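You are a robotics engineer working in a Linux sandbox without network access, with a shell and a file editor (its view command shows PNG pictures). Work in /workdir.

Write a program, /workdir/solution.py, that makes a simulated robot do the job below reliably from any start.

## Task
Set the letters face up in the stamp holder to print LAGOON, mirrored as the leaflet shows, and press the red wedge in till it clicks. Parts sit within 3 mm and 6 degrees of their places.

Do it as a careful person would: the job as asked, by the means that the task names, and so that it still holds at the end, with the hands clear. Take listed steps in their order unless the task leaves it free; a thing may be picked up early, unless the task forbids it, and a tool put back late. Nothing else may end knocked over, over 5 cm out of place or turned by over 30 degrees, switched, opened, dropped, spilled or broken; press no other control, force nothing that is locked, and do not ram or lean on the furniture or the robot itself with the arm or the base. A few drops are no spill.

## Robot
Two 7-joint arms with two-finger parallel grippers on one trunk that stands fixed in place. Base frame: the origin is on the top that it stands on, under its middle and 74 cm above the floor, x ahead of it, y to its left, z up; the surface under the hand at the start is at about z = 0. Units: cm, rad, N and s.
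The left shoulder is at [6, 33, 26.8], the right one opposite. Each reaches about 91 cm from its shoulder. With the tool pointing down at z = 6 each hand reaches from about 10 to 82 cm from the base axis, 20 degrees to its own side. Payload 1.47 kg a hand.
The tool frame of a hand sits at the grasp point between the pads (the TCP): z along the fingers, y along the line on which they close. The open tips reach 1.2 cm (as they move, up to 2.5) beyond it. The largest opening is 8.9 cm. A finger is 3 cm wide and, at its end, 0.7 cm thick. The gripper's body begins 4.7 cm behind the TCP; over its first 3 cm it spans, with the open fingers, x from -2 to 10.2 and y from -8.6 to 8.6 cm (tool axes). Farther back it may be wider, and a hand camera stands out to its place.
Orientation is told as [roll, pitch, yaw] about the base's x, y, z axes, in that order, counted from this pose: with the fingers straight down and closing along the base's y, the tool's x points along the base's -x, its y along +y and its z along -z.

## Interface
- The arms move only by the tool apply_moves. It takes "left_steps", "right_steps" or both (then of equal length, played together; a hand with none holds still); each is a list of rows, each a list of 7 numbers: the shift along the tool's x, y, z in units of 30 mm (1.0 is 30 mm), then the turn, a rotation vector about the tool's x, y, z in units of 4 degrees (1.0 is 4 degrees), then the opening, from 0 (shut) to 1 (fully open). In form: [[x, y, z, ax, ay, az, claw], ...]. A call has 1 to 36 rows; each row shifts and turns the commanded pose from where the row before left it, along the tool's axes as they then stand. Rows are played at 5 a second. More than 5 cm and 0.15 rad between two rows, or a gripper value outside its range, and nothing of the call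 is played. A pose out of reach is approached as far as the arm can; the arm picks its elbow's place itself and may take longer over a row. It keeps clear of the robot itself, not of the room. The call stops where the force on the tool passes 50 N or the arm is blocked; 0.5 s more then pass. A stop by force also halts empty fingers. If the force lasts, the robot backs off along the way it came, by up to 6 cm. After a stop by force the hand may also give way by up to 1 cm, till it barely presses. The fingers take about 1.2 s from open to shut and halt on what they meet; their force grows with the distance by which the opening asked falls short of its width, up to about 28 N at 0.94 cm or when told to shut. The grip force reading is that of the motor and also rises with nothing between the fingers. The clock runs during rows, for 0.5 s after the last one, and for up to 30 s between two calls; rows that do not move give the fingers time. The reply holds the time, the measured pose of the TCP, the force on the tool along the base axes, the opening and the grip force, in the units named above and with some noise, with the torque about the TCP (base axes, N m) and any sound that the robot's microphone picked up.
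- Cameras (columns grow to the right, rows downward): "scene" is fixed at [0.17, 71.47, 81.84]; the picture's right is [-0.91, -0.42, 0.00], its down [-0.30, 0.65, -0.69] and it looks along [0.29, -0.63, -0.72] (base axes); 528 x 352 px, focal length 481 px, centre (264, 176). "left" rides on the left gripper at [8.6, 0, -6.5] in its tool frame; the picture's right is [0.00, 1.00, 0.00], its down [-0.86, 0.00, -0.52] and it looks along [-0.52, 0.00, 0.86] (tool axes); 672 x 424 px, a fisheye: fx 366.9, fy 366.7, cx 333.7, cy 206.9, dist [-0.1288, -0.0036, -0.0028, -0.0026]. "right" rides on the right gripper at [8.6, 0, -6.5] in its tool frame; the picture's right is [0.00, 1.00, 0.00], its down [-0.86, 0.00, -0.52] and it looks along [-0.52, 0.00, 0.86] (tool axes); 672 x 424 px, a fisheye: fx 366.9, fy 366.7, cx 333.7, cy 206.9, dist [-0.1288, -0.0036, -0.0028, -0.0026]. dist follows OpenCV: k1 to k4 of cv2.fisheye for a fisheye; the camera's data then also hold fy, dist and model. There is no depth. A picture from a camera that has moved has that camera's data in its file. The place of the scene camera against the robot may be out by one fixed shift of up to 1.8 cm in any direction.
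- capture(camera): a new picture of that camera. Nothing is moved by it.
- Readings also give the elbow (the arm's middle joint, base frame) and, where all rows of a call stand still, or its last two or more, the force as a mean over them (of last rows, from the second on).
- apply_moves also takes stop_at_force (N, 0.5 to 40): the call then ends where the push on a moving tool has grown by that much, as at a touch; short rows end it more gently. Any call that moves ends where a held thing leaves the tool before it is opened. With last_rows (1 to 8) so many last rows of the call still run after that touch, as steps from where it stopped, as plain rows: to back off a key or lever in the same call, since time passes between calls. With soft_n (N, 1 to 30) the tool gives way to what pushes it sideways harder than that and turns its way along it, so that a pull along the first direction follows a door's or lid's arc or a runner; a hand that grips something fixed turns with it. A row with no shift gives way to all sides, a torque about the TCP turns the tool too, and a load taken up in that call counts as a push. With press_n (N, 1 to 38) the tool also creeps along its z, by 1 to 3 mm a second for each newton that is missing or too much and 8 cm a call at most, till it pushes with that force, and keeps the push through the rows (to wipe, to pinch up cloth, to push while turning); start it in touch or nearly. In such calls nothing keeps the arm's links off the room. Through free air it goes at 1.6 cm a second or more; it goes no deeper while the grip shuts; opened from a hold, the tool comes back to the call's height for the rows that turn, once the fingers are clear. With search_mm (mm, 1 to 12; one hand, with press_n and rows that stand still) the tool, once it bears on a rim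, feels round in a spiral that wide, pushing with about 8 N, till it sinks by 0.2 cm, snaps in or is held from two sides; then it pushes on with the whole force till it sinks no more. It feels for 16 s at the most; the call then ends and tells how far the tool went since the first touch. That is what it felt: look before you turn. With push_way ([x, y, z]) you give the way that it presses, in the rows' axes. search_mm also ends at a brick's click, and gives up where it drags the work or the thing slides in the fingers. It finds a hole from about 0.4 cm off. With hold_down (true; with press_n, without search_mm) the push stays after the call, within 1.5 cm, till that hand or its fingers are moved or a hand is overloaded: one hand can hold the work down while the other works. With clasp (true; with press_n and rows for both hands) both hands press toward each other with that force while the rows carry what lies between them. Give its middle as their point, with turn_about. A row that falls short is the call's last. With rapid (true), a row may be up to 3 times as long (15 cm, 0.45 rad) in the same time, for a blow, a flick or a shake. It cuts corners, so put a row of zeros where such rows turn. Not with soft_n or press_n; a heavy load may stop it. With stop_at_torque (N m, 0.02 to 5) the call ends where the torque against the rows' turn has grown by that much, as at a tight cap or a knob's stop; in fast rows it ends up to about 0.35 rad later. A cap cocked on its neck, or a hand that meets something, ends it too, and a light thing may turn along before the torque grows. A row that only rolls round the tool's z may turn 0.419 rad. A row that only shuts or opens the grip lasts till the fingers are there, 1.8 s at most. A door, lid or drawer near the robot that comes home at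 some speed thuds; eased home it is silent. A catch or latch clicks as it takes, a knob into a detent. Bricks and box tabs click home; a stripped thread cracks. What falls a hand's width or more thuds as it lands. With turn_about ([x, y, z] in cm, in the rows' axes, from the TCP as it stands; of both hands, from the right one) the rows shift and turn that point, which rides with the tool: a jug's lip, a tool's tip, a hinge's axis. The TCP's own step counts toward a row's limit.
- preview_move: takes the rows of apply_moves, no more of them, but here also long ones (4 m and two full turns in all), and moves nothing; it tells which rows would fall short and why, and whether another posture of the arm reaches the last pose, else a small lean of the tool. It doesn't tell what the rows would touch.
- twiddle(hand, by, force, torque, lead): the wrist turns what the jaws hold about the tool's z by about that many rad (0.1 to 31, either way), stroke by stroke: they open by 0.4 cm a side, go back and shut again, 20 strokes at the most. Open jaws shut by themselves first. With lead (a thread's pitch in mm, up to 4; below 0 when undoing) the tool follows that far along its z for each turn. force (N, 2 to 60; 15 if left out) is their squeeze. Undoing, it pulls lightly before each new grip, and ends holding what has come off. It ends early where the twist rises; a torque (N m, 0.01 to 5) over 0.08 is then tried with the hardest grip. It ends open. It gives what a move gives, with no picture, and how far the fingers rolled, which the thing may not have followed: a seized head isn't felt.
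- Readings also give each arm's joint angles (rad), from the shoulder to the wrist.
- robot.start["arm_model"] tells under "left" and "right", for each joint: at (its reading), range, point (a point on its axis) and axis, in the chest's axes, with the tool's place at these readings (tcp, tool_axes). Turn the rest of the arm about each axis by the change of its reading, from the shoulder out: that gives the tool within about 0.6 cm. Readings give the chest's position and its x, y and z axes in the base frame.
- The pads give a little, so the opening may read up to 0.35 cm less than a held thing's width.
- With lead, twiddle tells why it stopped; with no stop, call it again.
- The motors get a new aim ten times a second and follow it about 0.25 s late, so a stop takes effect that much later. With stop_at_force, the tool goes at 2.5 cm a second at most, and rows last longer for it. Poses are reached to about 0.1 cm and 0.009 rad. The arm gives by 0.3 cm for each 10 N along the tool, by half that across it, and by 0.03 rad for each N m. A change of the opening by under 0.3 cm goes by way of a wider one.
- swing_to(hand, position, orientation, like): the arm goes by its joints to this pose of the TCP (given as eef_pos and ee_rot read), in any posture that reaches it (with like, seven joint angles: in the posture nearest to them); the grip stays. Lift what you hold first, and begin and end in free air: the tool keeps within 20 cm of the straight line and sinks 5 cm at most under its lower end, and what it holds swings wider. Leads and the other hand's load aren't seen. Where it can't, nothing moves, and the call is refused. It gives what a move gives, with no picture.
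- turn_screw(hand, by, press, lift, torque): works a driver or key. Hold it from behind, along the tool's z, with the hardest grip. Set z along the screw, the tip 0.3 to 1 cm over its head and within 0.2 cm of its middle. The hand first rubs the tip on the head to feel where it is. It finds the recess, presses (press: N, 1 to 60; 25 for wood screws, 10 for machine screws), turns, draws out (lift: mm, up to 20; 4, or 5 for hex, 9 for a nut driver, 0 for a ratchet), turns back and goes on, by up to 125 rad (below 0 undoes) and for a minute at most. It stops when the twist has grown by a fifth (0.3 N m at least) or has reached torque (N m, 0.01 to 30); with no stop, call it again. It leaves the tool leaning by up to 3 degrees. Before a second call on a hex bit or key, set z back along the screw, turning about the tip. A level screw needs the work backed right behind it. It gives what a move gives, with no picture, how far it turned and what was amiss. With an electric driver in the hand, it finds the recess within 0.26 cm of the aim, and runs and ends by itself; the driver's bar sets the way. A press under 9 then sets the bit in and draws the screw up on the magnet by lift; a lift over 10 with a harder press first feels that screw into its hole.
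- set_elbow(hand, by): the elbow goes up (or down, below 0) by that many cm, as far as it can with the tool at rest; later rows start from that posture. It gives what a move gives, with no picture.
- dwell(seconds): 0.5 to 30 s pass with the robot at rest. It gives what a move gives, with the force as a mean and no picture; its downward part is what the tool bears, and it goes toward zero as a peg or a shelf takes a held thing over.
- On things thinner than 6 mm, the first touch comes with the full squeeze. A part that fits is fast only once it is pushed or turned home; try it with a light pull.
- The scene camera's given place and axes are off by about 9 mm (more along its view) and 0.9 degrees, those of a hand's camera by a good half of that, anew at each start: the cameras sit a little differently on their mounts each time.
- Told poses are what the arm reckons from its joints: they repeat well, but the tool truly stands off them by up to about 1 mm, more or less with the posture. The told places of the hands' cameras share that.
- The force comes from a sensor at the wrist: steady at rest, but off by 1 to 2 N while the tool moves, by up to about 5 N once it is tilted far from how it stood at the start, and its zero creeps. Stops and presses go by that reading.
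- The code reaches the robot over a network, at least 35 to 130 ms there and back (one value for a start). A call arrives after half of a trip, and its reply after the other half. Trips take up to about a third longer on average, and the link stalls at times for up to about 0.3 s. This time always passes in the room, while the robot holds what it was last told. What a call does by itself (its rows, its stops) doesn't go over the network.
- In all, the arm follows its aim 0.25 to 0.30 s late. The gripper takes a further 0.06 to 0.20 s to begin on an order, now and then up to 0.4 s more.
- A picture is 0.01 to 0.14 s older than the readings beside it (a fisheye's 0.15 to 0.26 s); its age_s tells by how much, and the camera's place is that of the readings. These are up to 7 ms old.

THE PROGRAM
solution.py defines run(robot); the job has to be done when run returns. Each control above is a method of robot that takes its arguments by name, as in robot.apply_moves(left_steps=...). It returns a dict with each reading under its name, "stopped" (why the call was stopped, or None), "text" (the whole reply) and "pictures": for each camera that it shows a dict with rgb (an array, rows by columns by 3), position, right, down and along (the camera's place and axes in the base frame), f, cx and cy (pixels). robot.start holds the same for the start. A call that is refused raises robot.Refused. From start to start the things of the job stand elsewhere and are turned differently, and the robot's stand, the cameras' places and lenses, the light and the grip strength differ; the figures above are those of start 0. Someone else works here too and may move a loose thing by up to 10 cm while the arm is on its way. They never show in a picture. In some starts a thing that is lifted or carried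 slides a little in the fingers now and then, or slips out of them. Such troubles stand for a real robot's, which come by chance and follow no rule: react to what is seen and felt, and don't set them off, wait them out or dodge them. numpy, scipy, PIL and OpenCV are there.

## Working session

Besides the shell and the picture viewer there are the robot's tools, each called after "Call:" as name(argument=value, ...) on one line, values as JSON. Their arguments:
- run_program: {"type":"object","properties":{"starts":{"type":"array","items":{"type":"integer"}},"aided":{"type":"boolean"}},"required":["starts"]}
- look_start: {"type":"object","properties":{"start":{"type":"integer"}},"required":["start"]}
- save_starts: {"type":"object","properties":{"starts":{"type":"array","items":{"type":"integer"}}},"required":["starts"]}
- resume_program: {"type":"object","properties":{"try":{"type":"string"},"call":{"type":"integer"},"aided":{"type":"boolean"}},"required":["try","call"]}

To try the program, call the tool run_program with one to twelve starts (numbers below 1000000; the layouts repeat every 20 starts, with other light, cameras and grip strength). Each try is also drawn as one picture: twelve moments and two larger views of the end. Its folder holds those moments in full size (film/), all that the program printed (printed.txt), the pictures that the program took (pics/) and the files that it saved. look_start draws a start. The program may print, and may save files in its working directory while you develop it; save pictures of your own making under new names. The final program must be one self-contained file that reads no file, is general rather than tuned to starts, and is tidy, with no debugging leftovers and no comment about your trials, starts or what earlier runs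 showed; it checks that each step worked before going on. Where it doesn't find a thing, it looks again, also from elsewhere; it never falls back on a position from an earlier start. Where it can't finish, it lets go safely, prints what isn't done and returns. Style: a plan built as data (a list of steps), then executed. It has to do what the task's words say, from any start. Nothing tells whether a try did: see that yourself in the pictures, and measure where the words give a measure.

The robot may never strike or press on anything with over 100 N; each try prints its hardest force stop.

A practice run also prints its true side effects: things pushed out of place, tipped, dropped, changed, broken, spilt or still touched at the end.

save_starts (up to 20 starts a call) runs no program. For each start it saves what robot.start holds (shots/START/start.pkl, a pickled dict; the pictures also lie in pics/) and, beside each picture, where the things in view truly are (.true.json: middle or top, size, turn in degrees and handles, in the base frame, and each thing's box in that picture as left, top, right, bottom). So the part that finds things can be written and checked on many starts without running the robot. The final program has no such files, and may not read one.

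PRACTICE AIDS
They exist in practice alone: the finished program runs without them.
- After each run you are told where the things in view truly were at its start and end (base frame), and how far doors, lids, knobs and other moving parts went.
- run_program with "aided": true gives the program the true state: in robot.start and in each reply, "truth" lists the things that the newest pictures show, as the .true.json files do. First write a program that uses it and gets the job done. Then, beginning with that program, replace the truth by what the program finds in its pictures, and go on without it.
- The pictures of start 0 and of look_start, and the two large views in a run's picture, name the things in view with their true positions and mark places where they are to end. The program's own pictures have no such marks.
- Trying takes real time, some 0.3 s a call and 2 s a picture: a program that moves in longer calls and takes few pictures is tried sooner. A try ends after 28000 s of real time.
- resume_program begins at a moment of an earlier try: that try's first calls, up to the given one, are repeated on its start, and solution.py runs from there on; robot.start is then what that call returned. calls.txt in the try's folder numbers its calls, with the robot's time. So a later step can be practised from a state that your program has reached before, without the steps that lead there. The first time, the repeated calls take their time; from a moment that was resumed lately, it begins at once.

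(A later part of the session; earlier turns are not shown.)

```bash
cd /workdir && ls runs | tail -20 && python3 dev/jumps.py runs/026_start* 2>&1 | tail -40
```

```text
024_start21
024_start22
024_start23
024_start31
024_start32
024_start37
025_start20
025_start24
025_start25
025_start27
025_start29
025_start34
025_start38
025_start39
026_start30
026_start33
026_start35
026_start36
026_start46
026_start48
== 026_start30 [] []
== 026_start33 ["287 the fingers can't get down beside the wedge"] []
== 026_start35 ['94 not in sight: wedge'] ['g wedge 40-43 [32.8 22.3  2.3]->[35.5 14.6  2.3] near 7.2']
== 026_start36 ['141 the O is no longer where it was'] ['o 39-42 [17.5 18.   2.4]->[24.3 17.   2.4] near 7.3']
== 026_start46 ['209 the fingers did not close on the O'] ['o 209-219 [29.6  2.7  2.4]->[35.9  8.   2.4] near 2.4']
== 026_start48 ['224 the O slipped out of the fingers', '402 the N slipped out of the fingers'] []
```

```bash
cd /workdir && wc -l src/*.py && cat src/p9_job.py
```

```text
  163 src/p1_base.py
  114 src/p2_arm.py
  223 src/p3_view.py
  112 src/p4_fixed.py
  305 src/p5_pieces.py
   99 src/p6_bench.py
  191 src/p7_hand.py
  146 src/p8_grasp.py
  453 src/p9_job.py
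 1806 total


# ------------------------------------------------------------------ the work

CLEAR_HEIGHT = 33.0
SWING_RADIUS = 38.0
PARKING = (-4, 84, 38)
OVERVIEWS = [((30, -12, 40), 0, 20), ((30, -30, 40), 0, 10), ((30, 8, 40), 0, 10), ((40, -12, 40), -90, 20)]
CALIBRATION_LOOKS = [(90, (0, -0.3, 1)), (0, (-0.5, 0, 1)), (180, (0.45, 0, 1)), (-90, (0, 0, 1)), (-90, (0, 0.6, 1))]
SURVEYS = [[(27, 7), (27, -8), (0, -8), (0, 7), (-27, 7), (-27, -8)],
           [(38, 10), (36, -12), (13, -13), (14, 12), (-14, 12), (-13, -13), (-36, -12), (-38, 10)]]
ALL_ROUND = [(-0.7, -0.7, 1.1), (-0.7, 0.7, 1.1), (0.7, 0.7, 1.1), (0.7, -0.7, 1.1)]
# How far a fit may go from its guess: three shifts and three turns.
IN_CLEATS = np.array([0.2, 0.2, 0.004, 0.001, 0.001, 0.02])
SLID = np.array([0.03, 0.03, 0.4, 0.003, 0.006, 0.003])
TWISTED = np.array([0.1, 0.03, 0.4, 0.003, 0.2, 0.003])
LEANING = np.array([0.15, 0.15, 0.1, 0.02, 0.02, 0.03])
ENTRY_GAP = 0.3
STRONG_MARK = 0.45


class Job:
    """The skills that the plan is made of. Each checks its own outcome and raises Trouble where it is wrong."""

    def __init__(self, robot):
        self.bench = Bench()
        self.hand, self.spare = (Hand(robot, name, self.bench) for name in ("right", "left"))
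        self.hand.other, self.spare.other = self.spare, self.hand
        self.held = None
        self.holder_views = []
        self.surveys = 0
        self.parked = self.surveyed = self.line_checked = self.pressed = self.finished = False

    @property
    def locked(self):
        """Whether the wedge has clicked and not popped out since. Nothing is taken out of a locked line."""
        return self.hand.clicked

    # ---- moving with checks

    def check_held(self):
        if self.held is not None and self.hand.gap < self.hand.load.size @ np.abs(self.held.pose[1, :3]) - 0.7:
            kind, self.held, self.hand.load = self.held.kind, None, None
            raise Trouble(f"the {kind} slipped out of the fingers")

    def hold(self, piece):
        self.held, self.hand.load = piece, piece and piece.box

    def travel(self, pose):
        arrived = self.hand.travel(pose)
        self.check_held()
        if not arrived:
            raise Trouble(self.hand.stopped or "there is no free way for the arm")

    def move(self, pose, step=2.5, **guards):
        arrived = self.hand.line(pose, step, **guards)
        self.check_held()
        return arrived

    def release(self):
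        """Opens the fingers a little and rises from what they held."""
        self.hold(None)
        self.hand.set_gap(min(self.hand.gap, LETTER_DEPTH) + SPARE_GAP)
        self.move(hover_over(self.hand.aim))

    def looks(self, target, sides, distance, within=0.5):
        if self.hand.claw < 1:
            self.hand.set_gap(FULL_GAP)
        return [view for side in sides if (view := self.hand.look(target, side, distance, within))]

    # ---- getting to know the table

    def make_room(self):
        """Lifts both hands and draws them in, so that they can swing, and parks the left one."""
        for hand in (self.spare, self.hand):
            out = (hand.pose[:3, 3] - hand.chain.shoulder) * [1, 1, 0]
            inward = unit(out) * min(0, SWING_RADIUS - np.linalg.norm(out))
            hand.line(shifted(hand.aim, inward + max(0, CLEAR_HEIGHT - hand.pose[2, 3]) * Z), 3.0)
        poses = frame(PARKING, [tool_axes(yaw) for yaw in ALL_YAWS])
        q, usable = self.spare.chain.solve(poses)
        self.parked = any(map(self.spare.travel, poses[usable][np.argsort(self.spare.travel_cost(q[usable]))][:6]))
        if not self.parked:
            raise Trouble("the left hand can't be moved aside")

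    def find_holder(self):
        bench, hand = self.bench, self.hand
        for place, *degrees in OVERVIEWS:
            if hand.travel(frame(place, tool_axes(*np.radians(degrees)))):
                views = [hand.picture()]
                bench.holder = spot_holder(views[0])
            if bench.holder is not None:
                views += [hand.look(spot(bench.holder, RAIL_TOP * Z), bench.holder[:3, :3] @ side, 20, 0.6,
                                    [heading(bench.holder) + np.radians(yaw)]) for yaw, side in CALIBRATION_LOOKS]
                self.holder_views = [view for view in views if view]
                bench.holder = calibrate(self.holder_views, bench.holder)
            if bench.holder is not None:
                return
        raise Trouble("the stamp holder is not in sight")

    def survey(self):
        """Finds and reads all loose pieces afresh."""
        bench = self.bench
        bench.loose, bench.unread, bench.mapped = [], [], False
        views = [view for x, y in SURVEYS[self.surveys % len(SURVEYS)]
                 for view in self.looks(spot(bench.holder, (x, y, 2)), [Z], 27)]
        self.surveys += 1
        if not views:
            raise Trouble("the camera can't be brought over the board")
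        if bench.leaflet is None:
            bench.leaflet = spot_leaflet(self.holder_views + views, bench.holder)
        examined = []
        self.search_table(views, examined, STRONG_MARK)
        if bench.line:
            self.check_line()
        for search in (partial(self.search_table, views, examined, 0.3), self.search_holder,
                       partial(self.search_table, views, examined, 0.18)):
            if bench.missing():
                search()
        if bench.missing():
            raise Trouble("not in sight: " + ", ".join(bench.missing()))
        self.surveyed = True

    def search_table(self, views, examined, least):
        """Reads what the pictures show at the marked places, and has a closer look where that isn't enough."""
        bench = self.bench

        def is_new(place):
            feet = [np.zeros(3), self.hand.chain.shoulder, self.spare.chain.shoulder]
            return (bench.is_vacant(place, 0.7) and all(np.linalg.norm((place - foot)[:2]) > 8 for foot in feet)
                    and all(np.linalg.norm(place - other) > 1.5 for other in examined))

        marks = [(place, mark) for place, mark in odd_places(views, bench.holder, bench.known()) if is_new(place)][:20]
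        for place, mark in marks:
            if mark > 0.3 and is_new(place):
                bench.enter(read_upright(views, place, bench))
        bench.unread, bench.mapped = [place for place, mark in marks if mark > 0.3 and is_new(place)], True
        for place, mark in marks:
            if is_new(place) and (mark > STRONG_MARK or mark > least and bench.missing()):
                examined.append(place)
                bench.enter(self.examine(place), place)
        bench.unread = []

    def examine(self, place):
        """The piece at a place, from close by: from above and, unless it is a letter that stands, from the sides."""
        views = self.looks(place, [Z], 16, 0.4)
        piece = read_upright(views, place, self.bench)
        if piece is None:
            views += self.looks(place, ALL_ROUND, 16)
        if piece is None and len(views) > 1:
            kinds = [WEDGE] if is_red(views, place) else sorted(set(WORD))
            piece = read_block(views, [place], kinds, self.bench)
        return piece

    def search_holder(self):
        """Seeks a piece that has fallen on the holder or against it."""
        bench = self.bench
        views = self.looks(spot(bench.holder, RAIL_TOP * Z), [Z, *ALL_ROUND], 19)
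        places = carry(bench.holder, np.r_[grid(np.linspace(-10, 10, 9), (-3.6, 3.6), [2.8]),
                                           grid(np.linspace(-10, 10, 9), (-1.3, 1.3), (4.6, 6.6))])
        if len(views) > 2:
            bench.enter(read_block(views, places, sorted(set(bench.missing())), bench))

    # ---- taking up and laying down

    def look_again(self, piece):
        """Brings a piece's pose up to date from the hover above it; tells whether it was where it was thought."""
        view, before = self.hand.picture(), piece.pose
        if piece.upright and piece.kind != WEDGE:
            seen = read_upright([view], piece.centre, self.bench, 0.66)
            if seen is None or seen.kind != piece.kind:
                raise Trouble(f"the {piece.kind} is no longer where it was")
            alike = [seen.pose @ flip for flip in same_looks(piece.kind)]
            piece.pose = max(alike, key=lambda pose: pose[:3, 0] @ before[:3, 0])
        else:
            fit = fit_outline(SHAPES[piece.kind].outline, before, [view], LEVEL if piece.level else LEANING,
                              (0.35, 0.2, 0.1), self.bench.blockers(piece.centre))
            if fit.support < 0.45:
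                raise Trouble(f"the {piece.kind} is no longer where it was")
            piece.pose = fit.pose
        return np.linalg.norm((piece.pose - before)[:3, 3]) < 0.5 and piece.pose[:3, 0] @ before[:3, 0] > 0.99

    def pick(self, piece, grasp):
        """Takes a piece up; tells False where the grasp has to be planned anew."""
        hand = self.hand
        hand.set_gap(grasp.width + SPARE_GAP)
        if not (hand.travel(hover_over(piece.pose @ grasp.tool)) and self.look_again(piece)):
            return False
        tool = piece.pose @ grasp.tool
        if not (self.move(tool + 0.6 * (hover_over(tool) - tool)) and self.move(tool, 0.5, stop_at_force=6)):
            hand.barred += [hover_over(tool)] * hand.fell_short
            if hand.fell_short and self.move(hover_over(tool)):
                return False
            raise Trouble(f"the fingers can't get down beside the {piece.kind}")
        hand.set_gap(0)
        if not -0.45 < hand.gap - grasp.width < 0.35:
            hand.set_gap(grasp.width + SPARE_GAP)
            raise Trouble(f"the fingers did not close on the {piece.kind}")
        self.bench.loose.remove(piece)
        self.hold(Piece(piece.kind, inverse(grasp.tool), piece.sure))
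        if not self.move(hover_over(tool), 1.5):
            raise Trouble(f"the {piece.kind} can't be lifted")
        return True

    def measure_held(self, view):
        """Finds how the piece sits between the fingers now: most likely as it was taken, or else slid downward."""
        closing, outline, before = view.tool[:3, 1], SHAPES[self.held.kind].outline, view.tool @ self.held.pose
        aside = unit(np.cross(closing, -Z))
        axes = np.c_[aside, closing, np.cross(aside, closing)]
        guesses = [(0, 0, SLID, 0.0), *((slide, 0, SLID, 0.06) for slide in (-0.4, 0.4, 0.8)),
                   *((slide, twist, TWISTED, 0.2) for slide in (0, 0.4) for twist in (-0.2, 0.2))]
        fits = [(fit_outline(outline, moved(before, (0, 0, slide, 0, twist, 0), axes), [view], give, axes=axes), doubt)
                for slide, twist, give, doubt in guesses]
        best, _ = max(fits, key=lambda pair: pair[0].support - pair[1])
        self.check_held()
        if best.support < 0.4:
            raise Trouble(f"the {self.held.kind} does not sit in the fingers as it should")
        self.hold(Piece(self.held.kind, inverse(view.tool) @ best.pose, self.held.sure))

    def lay_down(self, pose):
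        self.travel(hover_over(pose @ inverse(self.held.pose)))
        self.measure_held(self.hand.picture())
        self.lower(pose @ inverse(self.held.pose))

    def lower(self, tool):
        """Lowers the held piece till it touches, at about this pose of the tool, and lets go."""
        if self.move(shifted(tool, 0.7 * Z), 0.5, stop_at_force=6):
            self.move(shifted(tool, -0.6 * Z), 0.12, stop_at_force=4)
        self.release()

    def shift(self, piece):
        """Moves a piece to a free place, nearer to standing upright if it can."""
        bench, plan = self.bench, plan_moving(self.hand, self.bench, piece)
        if plan is None:
            raise Trouble(f"there is no way to take the {piece.kind} up")
        grasp, pose = plan
        if self.pick(piece, grasp):
            self.lay_down(pose)
            bench.unread.append(pose[:3, 3])
            seen = self.examine(pose[:3, 3])
            if seen is None:
                raise Trouble(f"the {piece.kind} is not where it was laid")
            bench.enter(seen, pose[:3, 3])

    def fetch(self, kind):
        """Ends with a piece of that kind in the fingers, held as for setting it."""
        bench = self.bench
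        for _ in range(8):
            strays = [piece for piece in bench.loose if bench.is_on_holder(piece)]
            pieces = strays or [piece for piece in bench.loose if piece.kind == kind]
            if not pieces:
                raise Trouble(f"no {kind} is known")
            piece = min(pieces, key=lambda piece: (not piece.sure, not piece.upright, -piece.centre[2]))
            plan = plan_setting(self.hand, bench, piece) if piece.kind == kind and len(strays) < 2 else None
            if plan is None:
                self.shift(piece)
                continue
            piece.pose, grasp = plan
            if self.pick(piece, grasp):
                return
        raise Trouble(f"the {kind} can't be stood upright")

    # ---- setting the line

    def sight_holder(self, view):
        """The holder's pose as this picture shows it."""
        blockers = [piece.box for piece in self.bench.line]
        if self.held is not None:
            blockers.append(Box(view.tool @ self.held.pose, self.held.size))
        fit = fit_outline(HOLDER_OUTLINE, self.bench.holder, [view], IN_CLEATS, (0.3, 0.2, 0.1), blockers)
        if fit.support < 0.4:
            raise Trouble("the holder's rim does not show where it should")
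        return flat(fit.pose[0, 3], fit.pose[1, 3], heading(fit.pose))

    def insert(self, slot):
        """Lowers the held piece into the channel, slides a letter up to the one before it, and lets go."""
        place, is_letter = slot_pose(slot), ORDER[slot] != WEDGE
        entry = shifted(place, -ENTRY_GAP * is_letter * X)

        def tool_at(holder, pose, rise=0.0):
            return shifted(holder @ pose @ inverse(self.held.pose), rise * Z)

        self.travel(tool_at(self.bench.holder, entry, 3.8))
        for _ in range(4):
            view = self.hand.picture()
            self.measure_held(view)
            holder = self.sight_holder(view)
            if hand_room(tool_at(holder, entry), LETTER_DEPTH, self.bench.holder_boxes()) < -0.15:
                raise Trouble(f"the {ORDER[slot]} has slid too far in the fingers to be set")
            self.move(tool_at(holder, entry, 2.8))
            if self.move(tool_at(holder, entry, 1.2), 0.3, stop_at_force=5):
                self.move(tool_at(holder, entry, -0.5), 0.12, stop_at_force=5)
            if self.locked or (self.hand.pose - tool_at(holder, entry))[2, 3] < 0.3:
                break
            self.move(shifted(self.hand.aim, (tool_at(holder, entry, 3.8) - self.hand.aim)[2, 3] * Z))
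        else:
            raise Trouble(f"the {ORDER[slot]} does not go down into the channel")
        if is_letter:
            self.move(shifted(self.hand.aim, 0.12 * Z))
            self.move(shifted(self.hand.aim, (ENTRY_GAP + 0.6) * holder[:3, 0]), 0.08, stop_at_force=3)
        self.release()

    def read_slot(self, slot, view):
        """Whether a picture shows a piece of the line in its place and reading rightly; notes its pose if so."""
        kind, holder = ORDER[slot], self.sight_holder(view)
        place = holder @ slot_pose(slot)
        others = [piece.box for index, piece in enumerate(self.bench.line) if index != slot] + self.bench.holder_boxes()
        fit = max((fit_outline(SHAPES[kind].outline, place @ frame(by * X), [view], LEVEL, blockers=others)
                   for by in (0, -0.14, 0.14)), key=lambda fit: fit.support)
        off = inverse(place) @ fit.pose
        if fit.support < 0.45 or np.hypot(off[0, 3], off[1, 3]) > 0.28 or abs(heading(off)) > np.radians(4):
            return False
        if kind != WEDGE:
            seen = name_letter(quarter_turns(fit.pose), [view], others)
            right_way_round = any(np.allclose(seen.pose @ flip, fit.pose) for flip in same_looks(kind))
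            if not (seen.sure and seen.kind == kind and right_way_round):
                return False
        self.bench.line[slot].pose = self.bench.holder @ slot_pose(slot) @ off
        return True

    def set_piece(self, slot):
        self.fetch(ORDER[slot])
        self.insert(slot)
        self.bench.line.append(Piece(ORDER[slot], self.bench.holder @ slot_pose(slot)))
        if not (self.read_slot(slot, self.hand.picture()) or self.check_line()):
            raise Trouble(f"the {ORDER[slot]} does not sit in its place")

    def check_line(self):
        """Reads the line from above. Unless it is locked, what isn't right and all after it no longer count as set."""
        bench, line = self.bench, self.bench.line
        middle, good = (line[0].centre + line[-1].centre) / 2, [False] * len(line)
        for side in (Z, *grid([0], (-0.4, 0.3), [1]) @ bench.holder[:3, :3].T):
            with suppress(Trouble):
                for view in self.looks(middle, [side], 18, 0.4):
                    good = [is_good or self.read_slot(slot, view) for slot, is_good in enumerate(good)]
            if all(good):
                return True
        if not self.locked:
            bench.line = line[:good.index(False)]
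            bench.loose += [piece for piece, is_good in zip(line, good) if is_good and piece not in bench.line]
        return False

    def proofread(self):
        self.line_checked = self.check_line()
        if not self.line_checked:
            raise Trouble("the line does not read as it should")

    def press_wedge(self):
        """Presses on the wedge with the shut finger tips, set off from the last letter, till it clicks."""
        hand = self.hand
        top = spot(self.bench.holder @ slot_pose(len(WORD)), (-0.35, 0, WEDGE_SIZE[2] / 2 + tip_reach(0)))
        tools = frame(top, [tool_axes(heading(self.bench.holder) + yaw) for yaw in (-np.pi / 2, np.pi / 2)])
        q, usable = hand.chain.solve(hover_over(tools))
        tool = tools[np.where(usable, hand.travel_cost(q), np.inf).argmin()]
        hand.set_gap(0)
        self.travel(hover_over(tool))
        self.move(shifted(tool, 1.0 * Z), 0.5, stop_at_force=6)
        for force in (5, 10, 18, 28):
            self.move(shifted(tool, -1.2 * Z), 0.08, stop_at_force=force)
            self.move(shifted(tool, 0.5 * Z))
            if self.locked:
                break
        self.move(hover_over(tool))
        self.pressed = self.locked
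        if not self.pressed:
            raise Trouble("the wedge did not click")

    def finish(self):
        if not self.check_line():
            raise Trouble("the locked line does not read as it should")
        self.withdraw()
        self.finished = self.locked

    # ---- after trouble

    def recover(self):
        """Lays down what is held, lifts the hand off the work and has the table looked over again."""
        self.surveyed = self.line_checked = False
        try:
            if self.held is not None:
                self.put_away()
        except Trouble as trouble:
            print("While laying a piece down:", trouble)
        if self.held is not None:
            self.lower_anywhere()
        if self.hand.pose[2, 3] < 12:
            self.hand.line(shifted(self.hand.aim, (12 - self.hand.pose[2, 3]) * Z))

    def put_away(self):
        hand, held = self.hand, self.held
        self.move(shifted(hand.aim, max(0, 11 - hand.pose[2, 3]) * Z))
        piece = Piece(held.kind, hand.pose @ held.pose)
        grasp = Grasp(inverse(held.pose), hand.gap)
        rest = rest_pose(piece, max((up for _, up in RESTS), key=lambda up: up @ piece.pose[2, :3]))
        pose = next(resting_places(hand, self.bench, piece, grasp, rest), None)
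        if pose is not None:
            self.travel(hover_over(pose @ grasp.tool))
            self.lower(pose @ grasp.tool)

    def lower_anywhere(self):
        self.hand.line(shifted(self.hand.aim, -self.hand.pose[2, 3] * Z), 0.4, stop_at_force=4)
        self.release()

    def withdraw(self):
        hand = self.hand
        poses = frame(hand.chain.shoulder * [1, 1, 0] + (26, -8, CLEAR_HEIGHT), [tool_axes(yaw) for yaw in ALL_YAWS])
        q, usable = hand.chain.solve(poses)
        any(map(hand.travel, poses[usable][np.argsort(hand.travel_cost(q[usable]))][:6]))


# ------------------------------------------------------------------ the plan

@dataclass(eq=False)
class Step:
    name: str
    do: Callable
    is_done: Callable
    tries: int = 5


def make_plan(job):
    bench = job.bench

    def setting(slot):
        return Step(f"set the {ORDER[slot]} (piece {slot + 1})", partial(job.set_piece, slot),
                    lambda: len(bench.line) > slot or job.locked, 7)

    return [Step("move the left hand aside", job.make_room, lambda: job.parked, 2),
            Step("find the holder", job.find_holder, lambda: bench.holder is not None, 2),
            Step("find the pieces", job.survey, lambda: job.surveyed or job.locked),
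            *[setting(slot) for slot in range(len(WORD))],
            Step("proofread the line", job.proofread, lambda: job.line_checked or job.locked),
            setting(len(WORD)),
            Step("press the wedge till it clicks", job.press_wedge, lambda: job.pressed and job.locked, 3),
            Step("check the stamp and take the hand away", job.finish, lambda: job.finished, 2)]


def run(robot):
    """Always does the first step of the plan that isn't done; trouble may undo earlier ones."""
    job = Job(robot)
    plan, failures = make_plan(job), Counter()
    while step := next((step for step in plan if not step.is_done()), None):
        try:
            step.do()
            print("Done:", step.name)
        except Trouble as trouble:
            print(f"Trouble at '{step.name}': {trouble}")
            job.recover()
            failures[step] += 1
            if failures[step] >= step.tries:
                job.withdraw()
                print("Not done:", "; ".join(step.name for step in plan if not step.is_done()))
                return
    print(f"{WORD} is set and the wedge has clicked.")
```

```bash
cd /workdir && cat runs/026_start33/printed.txt; echo; python3 dev/odd.py runs/026_start33 | tail -20; grep -n "can't get down" -B25 -A6 runs/026_start33/debug.txt | cut -c1-260 | tail -60
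```

```text
Trouble at 'set the wedge (piece 7)': the fingers can't get down beside the wedge
LAGOON is set and the wedge has clicked.
cpu 38 calls 405 time 577

== runs/026_start33
   [44] REFUSED swing_to it found no way there; nothing moved [ 19.64 -34.88   5.22] [-0.75 -0.16  0.    2.91  0.43  1.13 -2.92]
   [45] REFUSED swing_to it found no way there; nothing moved [ 19.64 -34.88   5.22] [-0.75 -0.16  0.    2.91  0.43  1.13 -2.92]
   [45] REFUSED swing_to it found no way there; nothing moved [ 19.64 -34.88   5.22] [-0.75 -0.16  0.    2.91  0.43  1.13 -2.92]
   [91] held A shift [-0.02 -0.    0.42] turn [ 0.01 -0.11 -0.01] sup 0.82 first 0.44 true a blo [36.8, -11.5, 7.8] tilt1 yaw-90.0 [ 36.82 -11.43   7.76]
Trouble at 'set the wedge (piece 7)': the fingers can't get down beside the wedge
   [389] t551 row 13 force ['heard: snap'] pos [36.83, 0.62, 6.83] F [-0.1, 1.2, 0.0] gap 2.81
cpu 38 calls 405 time 577
64-   [199] held N shift [-0.01 -0.02 -0.11] turn [-0.01  0.11  0.  ] sup 0.69 first 0.69 true n blo [36.8, -1.8, 8.2] tilt0 yaw-90.0 [36.81 -1.83  8.27]
65-   [199] holder [0.04 0.05] -0.07 deg sup 0.79
66-   [202] t282 apply_moves stopped in row 13 (right hand): the force on the tool change [] pos [36.91, -1.29, 6.83] F [-0.4, -0.4, 0.8] gap 2.81 
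67-   [204] t285 apply_moves stopped in row 10 (right hand): the force on the tool change [] pos [36.88, -1.72, 6.97] F [-0.1, 1.7, -0.3] gap 2.81 
68-   [208] slot 5 (array([0.  , 0.01]), 0.6) sup 0.65 0.89
69-Done: set the N (piece 6)
70-   [212] slot 0 (array([-0.01,  0.03]), 0.4) sup 0.81 0.93
71-   [212] slot 1 (array([0.02, 0.07]), -0.3) sup 0.82 0.87
72-   [212] slot 2 (array([-0.09,  0.06]), 0.0) sup 0.80 0.88
73-   [212] slot 3 (array([-0.01,  0.  ]), 0.1) sup 0.80 0.84
74-   [212] slot 4 (array([0.01, 0.  ]), 0.1) sup 0.80 0.92
75-   [212] slot 5 (array([0.02, 0.06]), 0.5) sup 0.80 0.91
76-Done: proofread the line
77-   [217] again True wedge [ 21.89 -26.47   0.7 ] tilt90 yaw169 sup 0.74 true king  [21.9, -26.4, 0.7] tilt90 yaw-157.0
78-   [221] t308 picked True gap 2.81 w 2.8 hold 1.1
79-   [224] held wedge shift [-0.01  0.   -0.01] turn [-0.01 -0.02  0.02] sup 0.76 first 0.76 true king  [32.9, -21.0, 6.9] tilt90 yaw117.0 [ 32.85 -21.04   6.96]
80-   [226] t315 apply_moves stopped in row 8 (right hand): the force on the tool changed [] pos [32.75, -21.21, 4.43] F [0.2, -0.2, 0.4] gap 2.81 
81-   [248] enter wedge [ 32.88 -20.97   1.9 ] tilt90 yaw19 at [ 32.84 -21.02   1.9 ] sup 0.77
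82-   [252] again True wedge [ 32.86 -20.93   1.9 ] tilt90 yaw17 sup 0.80 true king  [32.9, -20.9, 1.9] tilt90 yaw-120.0
83-   [256] t360 picked True gap 2.19 w 2.2 hold 2.4
84-   [259] held wedge shift [-0.02  0.01 -0.11] turn [ 0.01  0.08 -0.01] sup 0.82 first 0.82 true king  [40.8, -22.9, 6.9] tilt90 yaw-97.0 [ 40.77 -22.89   7.06]
85-   [261] t368 apply_moves stopped in row 8 (right hand): the force on the tool changed [] pos [40.86, -22.91, 4.11] F [-0.2, -0.4, 0.6] gap 2.19 
86-   [280] enter wedge [ 40.88 -22.94   1.9 ] tilt90 yaw-164 at [ 40.85 -23.01   1.9 ] sup 0.76
87-   [285] again True wedge [ 40.8  -22.96   1.9 ] tilt90 yaw-166 sup 0.83 true king  [40.9, -22.9, 1.9] tilt90 yaw-120.0
88-   [287] t406 apply_moves stopped in row 6 (right hand): the force on the tool changed [] pos [39.62, -24.8, 4.42] F [-0.3, -0.2, 0.4] gap 3.89 
89:Trouble at 'set the wedge (piece 7)': the fingers can't get down beside the wedge
90-   [313] enter M [29.3  10.49  2.38] tilt0 yaw-90 at None sup 0.88
91-   [313] enter C [ 33.78 -31.99   2.38] tilt0 yaw-90 at None sup 0.91
92-   [313] enter E [39.29 18.98  2.38] tilt0 yaw-90 at None sup 0.77
93-   [331] enter wedge [ 40.87 -22.94   1.9 ] tilt90 yaw3 at [ 40.85 -23.01   1.9 ] sup 0.78
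94-   [335] slot 0 (array([ 0.03, -0.01]), 0.1) sup 0.77 0.86
95-   [335] slot 1 (array([-0.08,  0.05]), 0.4) sup 0.76 0.84
```

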